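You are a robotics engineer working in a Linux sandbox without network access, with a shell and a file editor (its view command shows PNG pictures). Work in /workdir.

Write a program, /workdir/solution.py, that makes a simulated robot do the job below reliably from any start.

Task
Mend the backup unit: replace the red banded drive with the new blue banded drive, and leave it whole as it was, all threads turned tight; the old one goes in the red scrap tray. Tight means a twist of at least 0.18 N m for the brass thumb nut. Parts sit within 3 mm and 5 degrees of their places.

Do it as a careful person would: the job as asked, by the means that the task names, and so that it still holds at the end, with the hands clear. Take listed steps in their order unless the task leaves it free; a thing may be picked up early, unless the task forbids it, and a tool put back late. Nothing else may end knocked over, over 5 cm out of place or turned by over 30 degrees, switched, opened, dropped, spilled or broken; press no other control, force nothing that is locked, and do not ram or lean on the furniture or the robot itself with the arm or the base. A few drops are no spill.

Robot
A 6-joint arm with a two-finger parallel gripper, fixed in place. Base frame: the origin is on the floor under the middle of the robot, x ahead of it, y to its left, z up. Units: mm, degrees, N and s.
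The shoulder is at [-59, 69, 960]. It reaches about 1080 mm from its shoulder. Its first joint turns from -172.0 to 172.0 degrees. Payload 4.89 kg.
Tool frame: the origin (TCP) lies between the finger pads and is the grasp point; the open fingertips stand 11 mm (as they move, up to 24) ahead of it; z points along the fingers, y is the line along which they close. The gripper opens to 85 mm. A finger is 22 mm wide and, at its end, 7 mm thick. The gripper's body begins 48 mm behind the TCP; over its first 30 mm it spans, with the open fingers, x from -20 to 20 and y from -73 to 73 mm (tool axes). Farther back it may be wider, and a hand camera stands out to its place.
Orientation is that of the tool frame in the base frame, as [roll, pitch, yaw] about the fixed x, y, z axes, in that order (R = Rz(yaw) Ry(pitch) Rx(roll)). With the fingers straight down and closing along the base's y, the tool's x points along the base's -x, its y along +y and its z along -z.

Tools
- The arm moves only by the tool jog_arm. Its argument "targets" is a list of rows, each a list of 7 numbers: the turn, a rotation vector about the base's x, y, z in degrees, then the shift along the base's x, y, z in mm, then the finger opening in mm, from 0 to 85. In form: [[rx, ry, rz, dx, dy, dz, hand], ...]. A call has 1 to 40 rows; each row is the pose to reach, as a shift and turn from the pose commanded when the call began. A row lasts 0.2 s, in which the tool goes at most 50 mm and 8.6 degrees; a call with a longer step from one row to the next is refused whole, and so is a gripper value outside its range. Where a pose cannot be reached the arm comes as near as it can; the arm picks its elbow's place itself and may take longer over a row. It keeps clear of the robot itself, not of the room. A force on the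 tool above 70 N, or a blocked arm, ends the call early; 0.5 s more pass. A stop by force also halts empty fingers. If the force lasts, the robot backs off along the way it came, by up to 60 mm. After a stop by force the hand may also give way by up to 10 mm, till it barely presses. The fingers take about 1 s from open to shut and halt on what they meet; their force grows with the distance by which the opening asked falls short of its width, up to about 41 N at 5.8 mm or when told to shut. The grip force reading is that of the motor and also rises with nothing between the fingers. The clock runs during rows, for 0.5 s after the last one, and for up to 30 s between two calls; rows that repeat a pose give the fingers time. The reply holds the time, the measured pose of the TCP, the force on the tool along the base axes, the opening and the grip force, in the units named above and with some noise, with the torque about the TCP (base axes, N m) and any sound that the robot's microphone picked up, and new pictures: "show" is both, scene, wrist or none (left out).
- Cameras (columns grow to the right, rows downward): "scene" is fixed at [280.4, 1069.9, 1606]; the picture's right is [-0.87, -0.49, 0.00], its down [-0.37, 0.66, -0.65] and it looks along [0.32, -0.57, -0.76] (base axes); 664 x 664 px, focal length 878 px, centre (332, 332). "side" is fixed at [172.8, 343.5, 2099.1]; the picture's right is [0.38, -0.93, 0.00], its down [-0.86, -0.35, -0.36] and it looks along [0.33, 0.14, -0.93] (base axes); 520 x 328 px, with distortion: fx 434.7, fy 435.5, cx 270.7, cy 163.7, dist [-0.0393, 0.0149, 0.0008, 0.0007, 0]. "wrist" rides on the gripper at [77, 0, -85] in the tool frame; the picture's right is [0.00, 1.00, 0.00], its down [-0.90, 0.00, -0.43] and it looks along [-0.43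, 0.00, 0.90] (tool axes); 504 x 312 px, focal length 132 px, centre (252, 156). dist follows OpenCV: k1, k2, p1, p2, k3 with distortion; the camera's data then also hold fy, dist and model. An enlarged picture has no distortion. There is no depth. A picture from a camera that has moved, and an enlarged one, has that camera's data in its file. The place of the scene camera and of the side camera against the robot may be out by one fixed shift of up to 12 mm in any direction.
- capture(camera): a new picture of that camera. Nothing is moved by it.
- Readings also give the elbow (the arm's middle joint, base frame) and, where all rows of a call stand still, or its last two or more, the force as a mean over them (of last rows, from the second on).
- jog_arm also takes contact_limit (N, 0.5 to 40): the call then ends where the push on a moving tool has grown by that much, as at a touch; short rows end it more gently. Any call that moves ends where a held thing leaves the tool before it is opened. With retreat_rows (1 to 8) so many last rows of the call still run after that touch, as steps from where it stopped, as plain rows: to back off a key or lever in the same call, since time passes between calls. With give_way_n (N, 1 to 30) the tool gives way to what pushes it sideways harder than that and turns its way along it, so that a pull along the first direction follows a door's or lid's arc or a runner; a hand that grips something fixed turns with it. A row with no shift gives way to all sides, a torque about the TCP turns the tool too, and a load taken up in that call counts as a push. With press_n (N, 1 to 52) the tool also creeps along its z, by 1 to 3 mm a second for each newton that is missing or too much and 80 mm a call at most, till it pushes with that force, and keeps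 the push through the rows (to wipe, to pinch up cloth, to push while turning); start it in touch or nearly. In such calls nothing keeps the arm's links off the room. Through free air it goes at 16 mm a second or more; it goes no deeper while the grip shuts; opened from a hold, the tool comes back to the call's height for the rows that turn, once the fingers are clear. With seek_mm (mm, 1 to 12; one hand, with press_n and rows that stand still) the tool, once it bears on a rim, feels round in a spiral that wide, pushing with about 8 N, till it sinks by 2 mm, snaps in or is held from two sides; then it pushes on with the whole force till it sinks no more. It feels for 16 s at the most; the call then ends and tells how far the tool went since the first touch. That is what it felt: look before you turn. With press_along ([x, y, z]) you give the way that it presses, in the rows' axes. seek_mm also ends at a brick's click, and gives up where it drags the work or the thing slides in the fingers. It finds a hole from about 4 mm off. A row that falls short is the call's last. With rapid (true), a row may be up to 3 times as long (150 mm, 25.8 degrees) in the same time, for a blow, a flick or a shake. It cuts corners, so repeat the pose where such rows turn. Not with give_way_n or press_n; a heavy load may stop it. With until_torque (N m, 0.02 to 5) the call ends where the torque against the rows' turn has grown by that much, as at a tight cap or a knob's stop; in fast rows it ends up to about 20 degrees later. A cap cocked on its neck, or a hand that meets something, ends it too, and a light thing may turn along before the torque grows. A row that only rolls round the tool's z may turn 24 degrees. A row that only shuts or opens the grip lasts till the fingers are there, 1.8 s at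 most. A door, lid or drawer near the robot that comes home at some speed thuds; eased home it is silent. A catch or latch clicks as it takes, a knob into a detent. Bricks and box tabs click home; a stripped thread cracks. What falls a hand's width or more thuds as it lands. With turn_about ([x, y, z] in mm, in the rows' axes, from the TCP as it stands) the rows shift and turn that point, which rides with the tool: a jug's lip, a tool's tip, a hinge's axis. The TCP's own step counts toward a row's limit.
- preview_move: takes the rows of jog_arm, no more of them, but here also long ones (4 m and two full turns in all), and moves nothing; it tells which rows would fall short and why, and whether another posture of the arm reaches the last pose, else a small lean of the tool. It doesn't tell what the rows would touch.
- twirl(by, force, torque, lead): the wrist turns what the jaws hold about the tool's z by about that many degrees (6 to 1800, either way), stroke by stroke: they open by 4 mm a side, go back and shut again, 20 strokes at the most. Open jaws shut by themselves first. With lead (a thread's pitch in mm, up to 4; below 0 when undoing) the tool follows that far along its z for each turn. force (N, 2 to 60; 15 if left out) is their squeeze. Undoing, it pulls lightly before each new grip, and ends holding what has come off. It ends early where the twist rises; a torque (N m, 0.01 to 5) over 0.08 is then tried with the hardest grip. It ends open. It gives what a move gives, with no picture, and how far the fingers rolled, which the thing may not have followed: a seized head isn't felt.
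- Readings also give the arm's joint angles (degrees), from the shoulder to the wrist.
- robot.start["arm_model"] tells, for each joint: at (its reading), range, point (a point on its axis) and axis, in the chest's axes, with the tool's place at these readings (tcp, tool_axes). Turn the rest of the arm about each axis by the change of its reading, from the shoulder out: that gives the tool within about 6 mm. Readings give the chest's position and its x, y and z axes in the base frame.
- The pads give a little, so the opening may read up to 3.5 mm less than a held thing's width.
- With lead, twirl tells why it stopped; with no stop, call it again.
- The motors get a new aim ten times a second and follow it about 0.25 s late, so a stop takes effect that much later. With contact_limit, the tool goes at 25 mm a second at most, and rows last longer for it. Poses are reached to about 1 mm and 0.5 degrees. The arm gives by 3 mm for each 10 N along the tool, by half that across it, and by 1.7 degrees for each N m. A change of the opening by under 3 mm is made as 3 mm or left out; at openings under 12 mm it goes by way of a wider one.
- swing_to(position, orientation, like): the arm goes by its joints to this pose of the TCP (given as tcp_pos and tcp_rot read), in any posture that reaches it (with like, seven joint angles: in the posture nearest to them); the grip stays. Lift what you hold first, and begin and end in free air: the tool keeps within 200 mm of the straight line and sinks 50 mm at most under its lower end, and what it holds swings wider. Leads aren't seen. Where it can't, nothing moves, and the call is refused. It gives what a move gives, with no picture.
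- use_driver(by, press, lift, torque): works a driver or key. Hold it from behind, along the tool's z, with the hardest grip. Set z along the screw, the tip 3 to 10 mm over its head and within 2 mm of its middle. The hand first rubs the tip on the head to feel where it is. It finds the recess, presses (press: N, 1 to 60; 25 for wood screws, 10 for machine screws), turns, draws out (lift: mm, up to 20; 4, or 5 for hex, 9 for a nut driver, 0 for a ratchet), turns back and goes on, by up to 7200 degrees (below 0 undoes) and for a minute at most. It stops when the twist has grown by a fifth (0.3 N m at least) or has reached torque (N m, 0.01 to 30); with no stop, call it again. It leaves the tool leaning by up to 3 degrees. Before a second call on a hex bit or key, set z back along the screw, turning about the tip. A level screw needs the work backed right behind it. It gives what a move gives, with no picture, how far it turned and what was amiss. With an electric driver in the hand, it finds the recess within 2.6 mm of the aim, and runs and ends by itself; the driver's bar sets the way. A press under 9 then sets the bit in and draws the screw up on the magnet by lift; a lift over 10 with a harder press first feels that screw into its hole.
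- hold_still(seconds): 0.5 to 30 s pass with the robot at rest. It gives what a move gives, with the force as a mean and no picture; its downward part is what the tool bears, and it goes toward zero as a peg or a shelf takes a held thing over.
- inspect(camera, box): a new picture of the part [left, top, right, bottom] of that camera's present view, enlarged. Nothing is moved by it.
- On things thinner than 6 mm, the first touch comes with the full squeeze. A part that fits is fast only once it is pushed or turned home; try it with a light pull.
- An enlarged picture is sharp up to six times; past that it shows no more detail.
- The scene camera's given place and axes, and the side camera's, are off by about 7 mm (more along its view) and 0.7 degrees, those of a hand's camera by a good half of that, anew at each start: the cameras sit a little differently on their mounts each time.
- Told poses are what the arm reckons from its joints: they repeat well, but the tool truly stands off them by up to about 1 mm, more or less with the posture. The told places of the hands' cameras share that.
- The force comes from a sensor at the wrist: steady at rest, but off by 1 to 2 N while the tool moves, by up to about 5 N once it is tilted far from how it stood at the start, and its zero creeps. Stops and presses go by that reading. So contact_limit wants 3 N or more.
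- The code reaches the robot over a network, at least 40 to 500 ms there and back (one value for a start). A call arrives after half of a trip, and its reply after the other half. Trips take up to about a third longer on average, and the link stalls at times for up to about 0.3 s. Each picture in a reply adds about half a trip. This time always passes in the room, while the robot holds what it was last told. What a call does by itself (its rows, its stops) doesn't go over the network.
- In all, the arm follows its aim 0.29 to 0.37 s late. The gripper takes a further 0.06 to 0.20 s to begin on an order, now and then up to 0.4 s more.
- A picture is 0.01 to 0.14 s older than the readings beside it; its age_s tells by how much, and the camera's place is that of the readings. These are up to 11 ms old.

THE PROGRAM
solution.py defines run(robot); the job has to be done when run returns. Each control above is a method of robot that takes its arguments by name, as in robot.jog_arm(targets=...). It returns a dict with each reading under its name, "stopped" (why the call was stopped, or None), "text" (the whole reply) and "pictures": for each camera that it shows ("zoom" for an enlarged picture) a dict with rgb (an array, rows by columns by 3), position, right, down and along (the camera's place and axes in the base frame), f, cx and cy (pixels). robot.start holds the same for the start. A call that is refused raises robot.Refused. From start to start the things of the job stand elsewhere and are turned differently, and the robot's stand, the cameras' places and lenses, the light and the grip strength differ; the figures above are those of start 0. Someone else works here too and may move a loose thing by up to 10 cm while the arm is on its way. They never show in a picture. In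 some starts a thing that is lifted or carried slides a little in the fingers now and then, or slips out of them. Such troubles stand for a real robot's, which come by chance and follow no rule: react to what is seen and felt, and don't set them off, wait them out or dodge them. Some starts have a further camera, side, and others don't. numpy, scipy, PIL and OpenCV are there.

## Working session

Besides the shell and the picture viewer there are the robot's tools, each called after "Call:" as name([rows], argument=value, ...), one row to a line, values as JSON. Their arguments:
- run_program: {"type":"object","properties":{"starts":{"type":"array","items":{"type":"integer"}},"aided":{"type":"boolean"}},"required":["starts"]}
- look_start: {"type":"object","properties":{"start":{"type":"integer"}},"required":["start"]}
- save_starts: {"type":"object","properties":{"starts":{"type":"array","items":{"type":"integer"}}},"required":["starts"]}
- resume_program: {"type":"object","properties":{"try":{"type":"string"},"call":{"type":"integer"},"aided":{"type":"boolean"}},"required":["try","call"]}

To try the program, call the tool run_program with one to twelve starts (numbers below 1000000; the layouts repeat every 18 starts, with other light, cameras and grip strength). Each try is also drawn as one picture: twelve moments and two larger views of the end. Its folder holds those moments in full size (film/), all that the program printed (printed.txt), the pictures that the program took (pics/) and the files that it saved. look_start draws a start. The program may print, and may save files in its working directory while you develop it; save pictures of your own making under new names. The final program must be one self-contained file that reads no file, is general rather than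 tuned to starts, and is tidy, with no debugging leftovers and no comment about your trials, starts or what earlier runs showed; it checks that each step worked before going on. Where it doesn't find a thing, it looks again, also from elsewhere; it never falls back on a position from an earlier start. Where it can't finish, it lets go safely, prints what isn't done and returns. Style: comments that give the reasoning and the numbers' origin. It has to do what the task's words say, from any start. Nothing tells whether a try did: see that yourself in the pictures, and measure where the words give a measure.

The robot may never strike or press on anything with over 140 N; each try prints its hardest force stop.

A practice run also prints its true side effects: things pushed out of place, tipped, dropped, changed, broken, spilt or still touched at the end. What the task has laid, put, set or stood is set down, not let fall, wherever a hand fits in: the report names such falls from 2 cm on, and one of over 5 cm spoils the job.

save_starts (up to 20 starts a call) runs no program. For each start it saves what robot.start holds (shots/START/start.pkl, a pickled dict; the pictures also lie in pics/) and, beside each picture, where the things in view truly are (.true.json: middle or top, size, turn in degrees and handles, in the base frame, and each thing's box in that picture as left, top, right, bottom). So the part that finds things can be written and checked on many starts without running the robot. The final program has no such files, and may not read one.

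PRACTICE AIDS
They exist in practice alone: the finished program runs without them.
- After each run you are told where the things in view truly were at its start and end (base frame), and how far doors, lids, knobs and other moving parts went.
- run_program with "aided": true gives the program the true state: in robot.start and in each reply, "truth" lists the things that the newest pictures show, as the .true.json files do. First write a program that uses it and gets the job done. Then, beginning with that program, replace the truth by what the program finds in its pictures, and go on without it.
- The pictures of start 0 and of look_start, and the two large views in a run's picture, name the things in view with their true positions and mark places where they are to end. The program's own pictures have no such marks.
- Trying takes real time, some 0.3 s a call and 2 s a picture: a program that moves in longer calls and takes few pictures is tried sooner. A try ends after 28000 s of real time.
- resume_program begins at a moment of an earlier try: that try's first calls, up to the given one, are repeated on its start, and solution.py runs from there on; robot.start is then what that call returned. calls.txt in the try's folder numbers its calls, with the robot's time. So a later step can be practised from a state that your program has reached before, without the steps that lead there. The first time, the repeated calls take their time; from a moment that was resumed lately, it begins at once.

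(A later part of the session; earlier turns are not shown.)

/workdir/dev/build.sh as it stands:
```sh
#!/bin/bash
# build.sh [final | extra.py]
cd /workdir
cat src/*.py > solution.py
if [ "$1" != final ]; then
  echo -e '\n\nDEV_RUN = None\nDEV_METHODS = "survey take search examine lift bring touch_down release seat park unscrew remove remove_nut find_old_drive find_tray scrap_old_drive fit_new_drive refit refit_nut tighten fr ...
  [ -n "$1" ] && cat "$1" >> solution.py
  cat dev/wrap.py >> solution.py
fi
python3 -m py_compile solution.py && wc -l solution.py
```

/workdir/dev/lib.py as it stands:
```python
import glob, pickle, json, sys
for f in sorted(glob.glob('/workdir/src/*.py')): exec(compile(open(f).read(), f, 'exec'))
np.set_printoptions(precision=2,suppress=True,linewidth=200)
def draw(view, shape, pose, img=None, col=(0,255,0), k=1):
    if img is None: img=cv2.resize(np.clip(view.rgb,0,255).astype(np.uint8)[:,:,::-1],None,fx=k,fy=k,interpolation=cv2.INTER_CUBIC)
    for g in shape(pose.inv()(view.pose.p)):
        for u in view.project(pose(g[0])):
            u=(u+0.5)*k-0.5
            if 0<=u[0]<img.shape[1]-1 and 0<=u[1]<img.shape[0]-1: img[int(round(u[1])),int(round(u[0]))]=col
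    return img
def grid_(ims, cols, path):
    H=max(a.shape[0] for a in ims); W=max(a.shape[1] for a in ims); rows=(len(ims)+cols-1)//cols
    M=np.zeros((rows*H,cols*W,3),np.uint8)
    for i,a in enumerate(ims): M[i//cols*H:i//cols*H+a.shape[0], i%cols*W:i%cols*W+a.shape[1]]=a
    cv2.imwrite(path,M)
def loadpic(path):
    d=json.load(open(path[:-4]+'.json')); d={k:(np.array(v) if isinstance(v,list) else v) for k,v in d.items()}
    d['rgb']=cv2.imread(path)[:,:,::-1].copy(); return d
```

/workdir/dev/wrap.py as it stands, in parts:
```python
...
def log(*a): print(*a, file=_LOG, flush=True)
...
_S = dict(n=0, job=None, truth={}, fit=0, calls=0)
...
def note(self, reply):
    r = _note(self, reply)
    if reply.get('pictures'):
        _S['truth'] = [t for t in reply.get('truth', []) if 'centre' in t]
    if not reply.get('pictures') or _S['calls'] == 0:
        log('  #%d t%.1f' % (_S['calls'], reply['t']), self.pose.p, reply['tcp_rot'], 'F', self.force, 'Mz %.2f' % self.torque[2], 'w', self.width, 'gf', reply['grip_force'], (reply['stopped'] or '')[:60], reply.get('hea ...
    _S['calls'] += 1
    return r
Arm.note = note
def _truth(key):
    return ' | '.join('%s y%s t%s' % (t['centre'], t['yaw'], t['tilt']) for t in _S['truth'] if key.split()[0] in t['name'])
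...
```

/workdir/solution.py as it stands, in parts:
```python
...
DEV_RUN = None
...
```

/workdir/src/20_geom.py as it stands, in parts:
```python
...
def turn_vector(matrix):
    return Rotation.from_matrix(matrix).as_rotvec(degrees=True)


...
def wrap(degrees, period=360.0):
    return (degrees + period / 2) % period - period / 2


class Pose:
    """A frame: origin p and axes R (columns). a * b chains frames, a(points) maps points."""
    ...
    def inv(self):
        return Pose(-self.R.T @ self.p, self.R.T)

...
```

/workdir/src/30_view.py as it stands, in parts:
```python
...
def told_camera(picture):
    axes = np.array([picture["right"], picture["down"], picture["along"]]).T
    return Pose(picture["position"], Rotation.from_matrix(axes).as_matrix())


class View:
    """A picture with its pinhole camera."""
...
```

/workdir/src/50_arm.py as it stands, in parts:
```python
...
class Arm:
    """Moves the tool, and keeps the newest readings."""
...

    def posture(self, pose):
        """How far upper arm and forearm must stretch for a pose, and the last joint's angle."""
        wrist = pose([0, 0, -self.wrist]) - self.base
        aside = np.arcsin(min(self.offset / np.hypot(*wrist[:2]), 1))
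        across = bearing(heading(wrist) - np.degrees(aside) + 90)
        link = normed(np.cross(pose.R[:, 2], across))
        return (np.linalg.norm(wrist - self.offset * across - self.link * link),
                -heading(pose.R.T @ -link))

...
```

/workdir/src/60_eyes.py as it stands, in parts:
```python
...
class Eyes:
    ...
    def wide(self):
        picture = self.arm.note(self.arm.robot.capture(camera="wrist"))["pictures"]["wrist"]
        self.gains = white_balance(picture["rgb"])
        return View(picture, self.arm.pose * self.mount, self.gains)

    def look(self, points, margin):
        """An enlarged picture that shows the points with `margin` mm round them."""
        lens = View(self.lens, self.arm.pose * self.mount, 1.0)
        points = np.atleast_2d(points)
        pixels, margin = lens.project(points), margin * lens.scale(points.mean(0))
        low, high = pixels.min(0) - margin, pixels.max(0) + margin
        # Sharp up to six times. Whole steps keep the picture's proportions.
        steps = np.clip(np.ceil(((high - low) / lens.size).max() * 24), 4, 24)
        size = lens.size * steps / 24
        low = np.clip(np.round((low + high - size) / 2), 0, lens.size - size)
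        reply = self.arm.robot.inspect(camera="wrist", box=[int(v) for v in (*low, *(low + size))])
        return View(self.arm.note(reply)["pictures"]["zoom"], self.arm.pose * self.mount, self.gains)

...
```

```bash
cd /workdir && cat dev/t4.py; cat runs/010_start11/pics/*wrist*.json | head -40; cat runs/010_start11/log.txt | head
```

```text
exec(open('/workdir/dev/lib.py').read())
# free-dimension check of the shapes against the saved zooms, with a calibrated camera
OBS=pickle.load(open('dev/obs.pkl','rb')); ims=[]
def calib(s):
    c,D=pickle.load(open(f'runs/009_start{s}/cal.pkl','rb'))
    t,p,q,R=D[0]; mount=Pose(q,R).inv()*told_camera(p); g=white_balance(p['rgb'])
    obs=[(int(t.split()[-1]),Pose(q,R),(OBS[s,t]-vec(p['cx']-.5,p['cy']-.5))/p['f']) for t,p,q,R in D if t.startswith('nut')]
    def res(x):
        out=[]
        for sg,tool,u in obs:
            l=(tool*mount.nudged(x[:6])).inv()(level(x[6:9],x[9])([62*sg,0,0])); out+=list((l[:2]/l[2]-u)*l[2])
        return np.array(out+list(0.15*x[:3]/4)+list(0.15*x[3:6]/0.4))
    r=least_squares(res,np.r_[np.zeros(6),c+[0,0,893],90]); m=mount.nudged(r.x[:6])
    return c,level(r.x[6:9],r.x[9]),{t:View(p,Pose(q,R)*m,g) for t,p,q,R in D},g
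if __name__=='__main__':
  for s in (4,5,10,16,7,2):
    c,U,V,g=calib(s); print(s,g,U.p-c,U.yaw)
    for tags,shape,guess in ((['lid 90'],lid_shape,U*Pose((0,0,-20))),(['lid 180'],lid_shape,U*Pose((0,0,-20))),(['blue'],band_shape(blueness),U*Pose((170,0,-43))),(['tray'],tray_shape,U*Pose((-205,0,-117))),(['nut 90 0 -1'],nut_shape,U*Pose((-62,0,0))),(['nut 180 -20 1'],nut_shape,U*Pose((62,0,0)))):
        vs=[V[t] for t in tags]
        p,sh=fit_shape(vs,shape,guess,(3,3,3,0,0,0 if shape is nut_shape else 3)); d=guess.inv()*p
        print('   ',tags,d.p,'%.2f'%d.yaw,'share %.2f'%sh)
        if s in (4,10): ims.append(draw(vs[0],shape,p))
  grid_(ims,3,'dev/a.png')
{"position": [472.5, 155.9, 1222.3], "right": [-0.0011, 1.0, 0.0001], "down": [0.9025, 0.0009, 0.4305], "along": [0.4305, 0.0004, -0.9025], "f": 131.5, "cx": 252.0, "cy": 156.0, "age_s": 0.12}{"position": [372.0, 549.5, 1147.8], "right": [0.0078, 1.0, 0.0004], "down": [0.9026, -0.0072, 0.4303], "along": [0.4303, -0.0029, -0.9027], "f": 131.5, "cx": 252.0, "cy": 156.0, "age_s": 0.136}  #0 t0.0 [ 550.2  155.9 1139. ] [180.0, 0.0, -180.0] F [0. 0. 0.] Mz 0.00 w 85.1 gf 0.1  
> survey  []
  #1 t3.4 [ 448.9  550.1 1094.6] [180.0, 0.0, -180.0] F [-0.5 -0.3  0.8] Mz -0.01 w 85.1 gf 0.2  
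  #2 t4.5 [ 449.8  549.1 1064.3] [180.0, 0.0, 179.5] F [ 0.3 -0.3  1.1] Mz 0.01 w 85.1 gf 0.0  
Traceback (most recent call last):
  File "solution.py", line 1421, in run
    try: (DEV_RUN or _run)(robot)
         ~~~~~~~~~~~~~~~~~^^^^^^^
  File "solution.py", line 1338, in run
    job.attempt(*step)
```

```bash
cd /workdir && cat > dev/t8.py <<'EOF'
exec(open('/workdir/dev/lib.py').read())
np.set_printoptions(precision=2,suppress=True)
for s in (4,7):
    c,D=pickle.load(open(f'runs/009_start{s}/cal.pkl','rb'))
    t,p,q,R=D[0]; m0=Pose(q,R).inv()*told_camera(p)
    for t,p,q,R in D:
        d=(Pose(q,R)*m0).inv()*told_camera(p)
        print(s,t,d.p,turn_vector(d.R))
EOF
python3 dev/t8.py; cat dev/ex4.py | head -50
```

```text
4 wide [0. 0. 0.] [0. 0. 0.]
4 z2 [-0.   -0.05 -0.13] [-0.02  0.    0.  ]
4 nut 180 0 -1 [-0.4   0.54  0.26] [ 0.    0.02 -0.  ]
4 nut 180 0 1 [-0.4   0.45  0.22] [-0.01  0.03 -0.  ]
4 lid 180 [-0.4   0.49  0.13] [-0.01  0.03 -0.  ]
4 nut 90 0 -1 [1.12 1.68 0.98] [-0.06  0.08  0.04]
4 nut 90 0 1 [1.12 1.68 0.98] [-0.06  0.08  0.04]
4 lid 90 [1.12 1.68 0.98] [-0.06  0.08  0.04]
4 nut 90 30 -1 [1.31 2.46 0.52] [0.03 0.06 0.05]
4 nut 90 30 1 [1.31 2.37 0.62] [0.03 0.05 0.03]
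4 nut 180 -20 -1 [ 0.15 -0.59  0.51] [-0.11 -0.05 -0.04]
4 nut 180 -20 1 [ 0.15 -0.66  0.43] [-0.12 -0.05 -0.04]
4 nut 270 -20 -1 [ 1.69 -0.81 -0.24] [0.06 0.19 0.05]
4 nut 270 -20 1 [ 2.29 -0.81 -0.67] [0.09 0.12 0.04]
4 nut 270 0 -1 [ 1.04 -0.45  0.01] [0.15 0.13 0.09]
4 nut 270 0 1 [ 1.04 -0.45  0.01] [0.15 0.13 0.09]
4 nut 0 0 -1 [2.08 0.43 0.46] [-0.    0.15  0.05]
4 nut 0 0 1 [2.08 0.47 0.37] [0.   0.15 0.05]
4 blue [ 1.19  2.49 -0.06] [0.09 0.1  0.09]
4 tray [0.75 0.58 0.93] [-0.27  0.03 -0.02]
4 mat [0.07 0.76 0.36] [ 0.03 -0.07  0.05]
4 mat2 [0.17 0.76 0.36] [ 0.03 -0.11  0.1 ]
7 wide [-0.  0.  0.] [-0. -0. -0.]
7 z2 [-0.  0.  0.] [ 0.01 -0.01 -0.01]
7 nut 180 0 -1 [ 0.16 -0.15 -0.43] [-0.09  0.02 -0.02]
7 nut 180 0 1 [ 0.16 -0.2  -0.57] [-0.12  0.04 -0.  ]
7 lid 180 [ 0.06 -0.29 -0.61] [-0.14  0.06  0.01]
7 nut 90 0 -1 [-1.37 -0.4  -0.63] [-0.12 -0.09 -0.06]
7 nut 90 0 1 [-1.17 -0.45 -0.54] [-0.13 -0.06 -0.03]
7 lid 90 [-1.27 -0.49 -0.45] [-0.16 -0.03 -0.  ]
7 nut 90 30 -1 [-1.15 -0.   -0.36] [-0.04 -0.08 -0.  ]
7 nut 90 30 1 [-1.15  0.   -0.26] [-0.03 -0.1  -0.01]
7 nut 180 -20 -1 [ 0.15 -0.32 -1.2 ] [-0.03 -0.05  0.04]
7 nut 180 -20 1 [ 0.15 -0.39 -1.27] [-0.03 -0.04  0.05]
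7 nut 270 -20 -1 [-0.53  0.64  0.05] [-0.1   0.01  0.05]
7 nut 270 -20 1 [-0.54  0.64  0.2 ] [-0.1   0.03  0.06]
7 nut 270 0 -1 [-0.31  0.92  0.15] [-0.11  0.01 -0.03]
7 nut 270 0 1 [-0.41  0.92  0.15] [-0.11  0.01 -0.02]
7 nut 0 0 -1 [-1.34  0.84 -0.23] [-0.1  -0.01 -0.  ]
7 nut 0 0 1 [-1.34  0.79 -0.36] [-0.1  -0.02  0.  ]
7 blue [-1.11  0.22  0.07] [ 0.02 -0.1  -0.01]
7 tray [-1.23 -0.38 -0.32] [-0.11 -0.08 -0.02]
7 mat [ 0.39 -0.08 -0.7 ] [-0.03 -0.07  0.04]
7 mat2 [ 0.49 -0.08 -0.7 ] [-0.03 -0.1   0.08]
def run(robot):
    a = Arm(robot); D=[]
    T = {t['name']:t for t in robot.start['truth']}
    c = np.array(T['silver unit lid']['centre']); c[2]=0
    def keep(tag,o):
        D.append((tag,list(o['pictures'].values())[0],a.p.copy(),a.R.copy()))
    a.go(c+[-60,-40,1060], hand(180))
    keep('wide',robot.capture(camera='wrist')); keep('z2',a.zoom(c+[0,0,850],2))
    for az,lean in ((180,0),(90,0),(90,30),(180,-20),(270,-20),(270,0),(0,0)):
        if lean==0 or az!=90: a.go(R=hand(a.j[0]+180-a.j[6])); a.face(az)
        a.go(c+[0,0,945],hand(az,lean)); sb(a.o)
        for s in (-1,1): keep('nut %d %d %d'%(az,lean,s),a.zoom(c+[0,62*s,890]))
        if lean==0 and az in (90,180): keep('lid %d'%az,a.zoom(c+[0,0,880],2.5))
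    a.face(90); a.go(c+[0,150,900],hand(90,35)); keep('blue',a.zoom(c+[0,170,830],4))
    a.go(c+[0,100,960],hand(90,35)); a.go(c+[0,-240,930],hand(90)); keep('tray',a.zoom(c+[0,-205,760],3))
    a.go(c+[-170,-200,1000]); a.face(180); keep('mat',robot.capture(camera='wrist')); keep('mat2',a.zoom(c+[-170,-150,740],2))
    pickle.dump((c,D),open('cal.pkl','wb'))
```

```bash
cd /workdir && python3 - <<'EOF'
import re
p='src/60_eyes.py'; s=open(p).read()
s=s.replace('''        picture = self.arm.note(self.arm.robot.capture(camera="wrist"))["pictures"]["wrist"]
''','''        self.arm.rest()
        picture = self.arm.robot.capture(camera="wrist")["pictures"]["wrist"]
''')
s=s.replace('''        lens = View(self.lens, self.arm.pose * self.mount, 1.0)
''','''        self.arm.rest()
        lens = View(self.lens, self.arm.pose * self.mount, 1.0)
''')
s=s.replace('''        return View(self.arm.note(reply)["pictures"]["zoom"], self.arm.pose * self.mount, self.gains)''','''        return View(reply["pictures"]["zoom"], lens.pose, self.gains)''')
open(p,'w').write(s)
p='src/50_arm.py'; s=open(p).read()
s=s.replace('''    def posture(self, pose):''','''    def rest(self):
        """Lets the arm come to rest, so that the readings hold for the next picture."""
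        self.note(self.robot.hold_still(seconds=0.5))

    def posture(self, pose):''')
open(p,'w').write(s)
p='dev/wrap.py'; s=open(p).read()
s=s.replace('''    if reply.get('pictures'):
        _S['truth'] = [t for t in reply.get('truth', []) if 'centre' in t]
    if not reply.get('pictures') or _S['calls'] == 0:
''','''    if not _S.get('rest'):
''')
s=s.replace('''def _truth(key):''','''_rest = Arm.rest
def rest(self):
    _S['rest'] = 1; p = self.pose.p; _rest(self); _S['rest'] = 0
    if np.linalg.norm(p - self.pose.p) > 0.35: log('  (rest drift', self.pose.p - p, ')')
Arm.rest = rest
class _Proxy:
    def __init__(s, r): s._r = r
    def __getattr__(s, n):
        a = getattr(s._r, n)
        if n not in ('inspect', 'capture'): return a
        def f(**k):
            reply = a(**k); _S['calls'] += 1
            _S['truth'] = [t for t in reply.get('truth', []) if 'centre' in t]
            return reply
        return f
def _truth(key):''')
s=s.replace("(DEV_RUN or _run)(robot)","(DEV_RUN or _run)(_Proxy(robot))")
open(p,'w').write(s)
EOF
dev/build.sh
```

```text
1443 solution.py
```

Call:
run_program(starts=[11,4,15,7], aided=true)

```text
start 11: the program ran to its end; ended at 840 s after 495 calls; force stops 0; side effects: none; picture: runs/011_start11/film.png
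truly, at the start (base frame, mm): silver unit lid middle [565.0, 554.0, 859.0], turned -90.0 degrees; blue banded drive middle [565.0, 724.0, 800.0], turned -90.0 degrees; brass thumb nut middle [565.0, 616.0, 883.0], turned -90.0 degrees; brass thumb nut middle [565.0, 492.0, 883.0], turned -90.0 degrees; red scrap tray top [565.0, 349.0, 754.0], turned 90.0 degrees; teal staff t-shirt middle [761.0, 116.0, 796.0], its own corners (two of the hem, then the upper outer ends) [[672.0, 142.0, 746.0], [721.0, 124.0, 745.0], [664.0, 57.0, 759.0], [693.0, 67.0, 745.0]], the middle of its top edge [799.0, 119.0, 840.0], 10% lying open; red scrap tray middle [565.0, 349.0, 763.0], turned -90.0 degrees; white washing tub middle [762.0, 117.0, 780.0], turned -90.0 degrees; white plug middle [452.0, -4.0, 744.0], turned 0.0 degrees; mini computer middle [595.0, -89.0, 770.0], turned -90.0 degrees
truly, at the end (base frame, mm): yellow clamp bar middle [564.0, 553.0, 865.0], turned -90.0 degrees; silver unit lid middle [369.0, 406.0, 774.0], turned -90.0 degrees; blue banded drive middle [565.0, 586.0, 810.0], turned -90.0 degrees; blue banded drive middle [565.0, 554.0, 810.0], turned -90.0 degrees; blue banded drive middle [565.0, 522.0, 810.0], turned -90.0 degrees; brass thumb nut middle [397.0, 555.0, 750.0], turned 52.0 degrees; brass thumb nut middle [400.0, 646.0, 750.0], turned 58.0 degrees; red banded drive middle [569.0, 348.0, 759.0], turned 108.0 degrees; red scrap tray top [566.0, 349.0, 754.0], turned 90.0 degrees; backup unit middle [565.0, 554.0, 817.0], turned -90.0 degrees; repair parts board middle [620.0, 554.0, 760.0], turned -90.0 degrees; red scrap tray middle [566.0, 349.0, 763.0], turned -90.0 degrees; backup unit leaflet middle [890.0, 587.0, 873.0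], turned -85.0 degrees
Trying again: the clamp bar does not lie in its place.
Trying again: the clamp bar does not lie in its place.
Trying again: the clamp bar does not lie in its place.
Trying again: the clamp bar does not lie in its place.
Trying again: the clamp bar does not lie in its place.
Trying again: the clamp bar does not lie in its place.
Stopped: the clamp bar does not lie in its place. Not done: put back the clamp bar; put back the lid; put back the far nut; put back the near nut; tighten the near nut; tighten the far nut.

start 4: the program ran to its end; ended at 210 s after 110 calls; force stops 0; side effects: none; picture: runs/011_start4/film.png
truly, at the start (base frame, mm): silver unit lid middle [565.0, 704.0, 859.0], turned -90.0 degrees; blue banded drive middle [565.0, 874.0, 800.0], turned -90.0 degrees; brass thumb nut middle [565.0, 766.0, 883.0], turned -90.0 degrees; brass thumb nut middle [565.0, 642.0, 883.0], turned -90.0 degrees; red scrap tray top [565.0, 499.0, 754.0], turned 90.0 degrees
truly, at the end (base frame, mm): silver unit lid middle [564.0, 707.0, 859.0], turned -90.0 degrees; blue banded drive middle [565.0, 876.0, 800.0], turned -90.0 degrees; brass thumb nut middle [564.0, 769.0, 886.0], turned -79.0 degrees; brass thumb nut middle [564.0, 645.0, 883.0], turned -90.0 degrees; red scrap tray top [565.0, 501.0, 754.0], turned 90.0 degrees; backup unit middle [564.0, 707.0, 817.0], turned -90.0 degrees; repair parts board middle [620.0, 706.0, 760.0], turned -90.0 degrees; red scrap tray middle [565.0, 501.0, 763.0], turned -90.0 degrees; backup unit leaflet middle [899.0, 722.0, 873.0], turned -85.0 degrees
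Trying again: the thumb nut does not come free.
Trying again: the thumb nut slipped out of the fingers.
Trying again: the thumb nut does not come free.
Trying again: the thumb nut slipped out of the fingers.
Trying again: the thumb nut does not come free.
Trying again: the thumb nut slipped out of the fingers.
Stopped: the thumb nut slipped out of the fingers. Not done: take off the far nut; take off the near nut; take off the lid; take off the clamp bar; find the old drive; lay the old drive in the tray; put in the new drive; put back the clamp bar; put back the lid; put back the far nut; put back the near nut; tighten the near nut; tighten the far nut.

start 15: the program ran to its end; ended at 229 s after 106 calls; force stops 0; side effects: none; picture: runs/011_start15/film.png
truly, at the start (base frame, mm): silver unit lid middle [615.0, 654.0, 859.0], turned -90.0 degrees; blue banded drive middle [615.0, 824.0, 800.0], turned -90.0 degrees; brass thumb nut middle [615.0, 716.0, 883.0], turned -90.0 degrees; brass thumb nut middle [615.0, 592.0, 883.0], turned -90.0 degrees; red scrap tray top [615.0, 449.0, 754.0], turned 90.0 degrees
truly, at the end (base frame, mm): silver unit lid middle [615.0, 656.0, 859.0], turned -90.0 degrees; blue banded drive middle [615.0, 825.0, 800.0], turned -90.0 degrees; brass thumb nut middle [615.0, 718.0, 888.0], turned -84.0 degrees; brass thumb nut middle [615.0, 594.0, 883.0], turned -90.0 degrees; red scrap tray top [615.0, 450.0, 754.0], turned 90.0 degrees; backup unit middle [615.0, 656.0, 817.0], turned -90.0 degrees; repair parts board middle [670.0, 655.0, 760.0], turned -90.0 degrees; red scrap tray middle [615.0, 450.0, 763.0], turned -90.0 degrees; backup unit leaflet middle [962.0, 703.0, 873.0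], turned -88.0 degrees
Trying again: the thumb nut does not come free.
Trying again: the thumb nut slipped out of the fingers.
Trying again: the thumb nut does not come free.
Trying again: the thumb nut slipped out of the fingers.
Trying again: the thumb nut does not come free.
Trying again: the thumb nut slipped out of the fingers.
Stopped: the thumb nut slipped out of the fingers. Not done: take off the far nut; take off the near nut; take off the lid; take off the clamp bar; find the old drive; lay the old drive in the tray; put in the new drive; put back the clamp bar; put back the lid; put back the far nut; put back the near nut; tighten the near nut; tighten the far nut.

start 7: the program ran to its end; ended at 462 s after 336 calls; force stops 1, the hardest at 81 N; side effects: none; picture: runs/011_start7/film.png
truly, at the start (base frame, mm): silver unit lid middle [515.0, 654.0, 859.0], turned -90.0 degrees; blue banded drive middle [515.0, 824.0, 800.0], turned -90.0 degrees; brass thumb nut middle [515.0, 716.0, 883.0], turned -90.0 degrees; brass thumb nut middle [515.0, 592.0, 883.0], turned -90.0 degrees; red scrap tray top [515.0, 449.0, 754.0], turned 90.0 degrees; mini computer middle [545.0, 11.0, 770.0], turned -90.0 degrees; teal staff t-shirt middle [711.0, 217.0, 796.0], its own corners (two of the hem, then the upper outer ends) [[622.0, 243.0, 746.0], [670.0, 224.0, 745.0], [614.0, 157.0, 759.0], [643.0, 167.0, 745.0]], the middle of its top edge [749.0, 220.0, 840.0], 10% lying open; white plug middle [402.0, 96.0, 744.0], turned 0.0 degrees; white washing tub middle [712.0, 217.0, 780.0], turned -90.0 degrees; black plug middle [350.0, 96.0, 745.0], turned 0.0 degrees; test console middle [545.0, -201.0, 796.0], turned -90.0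 degrees; blue plug middle [298.0, 98.0, 746.0], turned 0.0 degrees; red plug middle [246.0, 96.0, 745.0], turned 0.0 degrees
truly, at the end (base frame, mm): silver unit lid middle [515.0, 654.0, 859.0], turned -90.0 degrees; blue banded drive middle [515.0, 824.0, 800.0], turned -90.0 degrees; brass thumb nut middle [351.0, 654.0, 750.0], turned 43.0 degrees; brass thumb nut middle [347.0, 504.0, 753.0], turned -3.0 degrees; red scrap tray top [515.0, 449.0, 754.0], turned 90.0 degrees; teal staff t-shirt middle [711.0, 217.0, 796.0], its own corners (two of the hem, then the upper outer ends) [[622.0, 243.0, 746.0], [670.0, 224.0, 745.0], [614.0, 157.0, 759.0], [643.0, 167.0, 745.0]], the middle of its top edge [749.0, 220.0, 840.0], 10% lying open; red scrap tray middle [515.0, 449.0, 763.0], turned -90.0 degrees; white washing tub middle [712.0, 217.0, 780.0], turned -90.0 degrees; mini computer middle [545.0, 11.0, 770.0], turned -90.0 degrees; white plug middle [402.0, 96.0, 744.0], turned 0.0 degrees; backup unit middle [515.0, 654.0, 817.0], turned -90.0 degrees; black plug middle [350.0, 96.0, 745.0], turned 0.0 degrees; repair parts board middle [570.0, 654.0, 760.0], turned -90.0 degrees; blue plug middle [298.0, 98.0, 746.0], turned 0.0 degrees
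Trying again: the arm met something on its way.
Trying again: the thumb nut slipped out of the fingers.
Trying again: the thumb nut slipped out of the fingers.
Stopped: the thumb nut is not to be found. Not done: take off the near nut; take off the lid; take off the clamp bar; find the old drive; lay the old drive in the tray; put in the new drive; put back the clamp bar; put back the lid; put back the far nut; put back the near nut; tighten the near nut; tighten the far nut.
```

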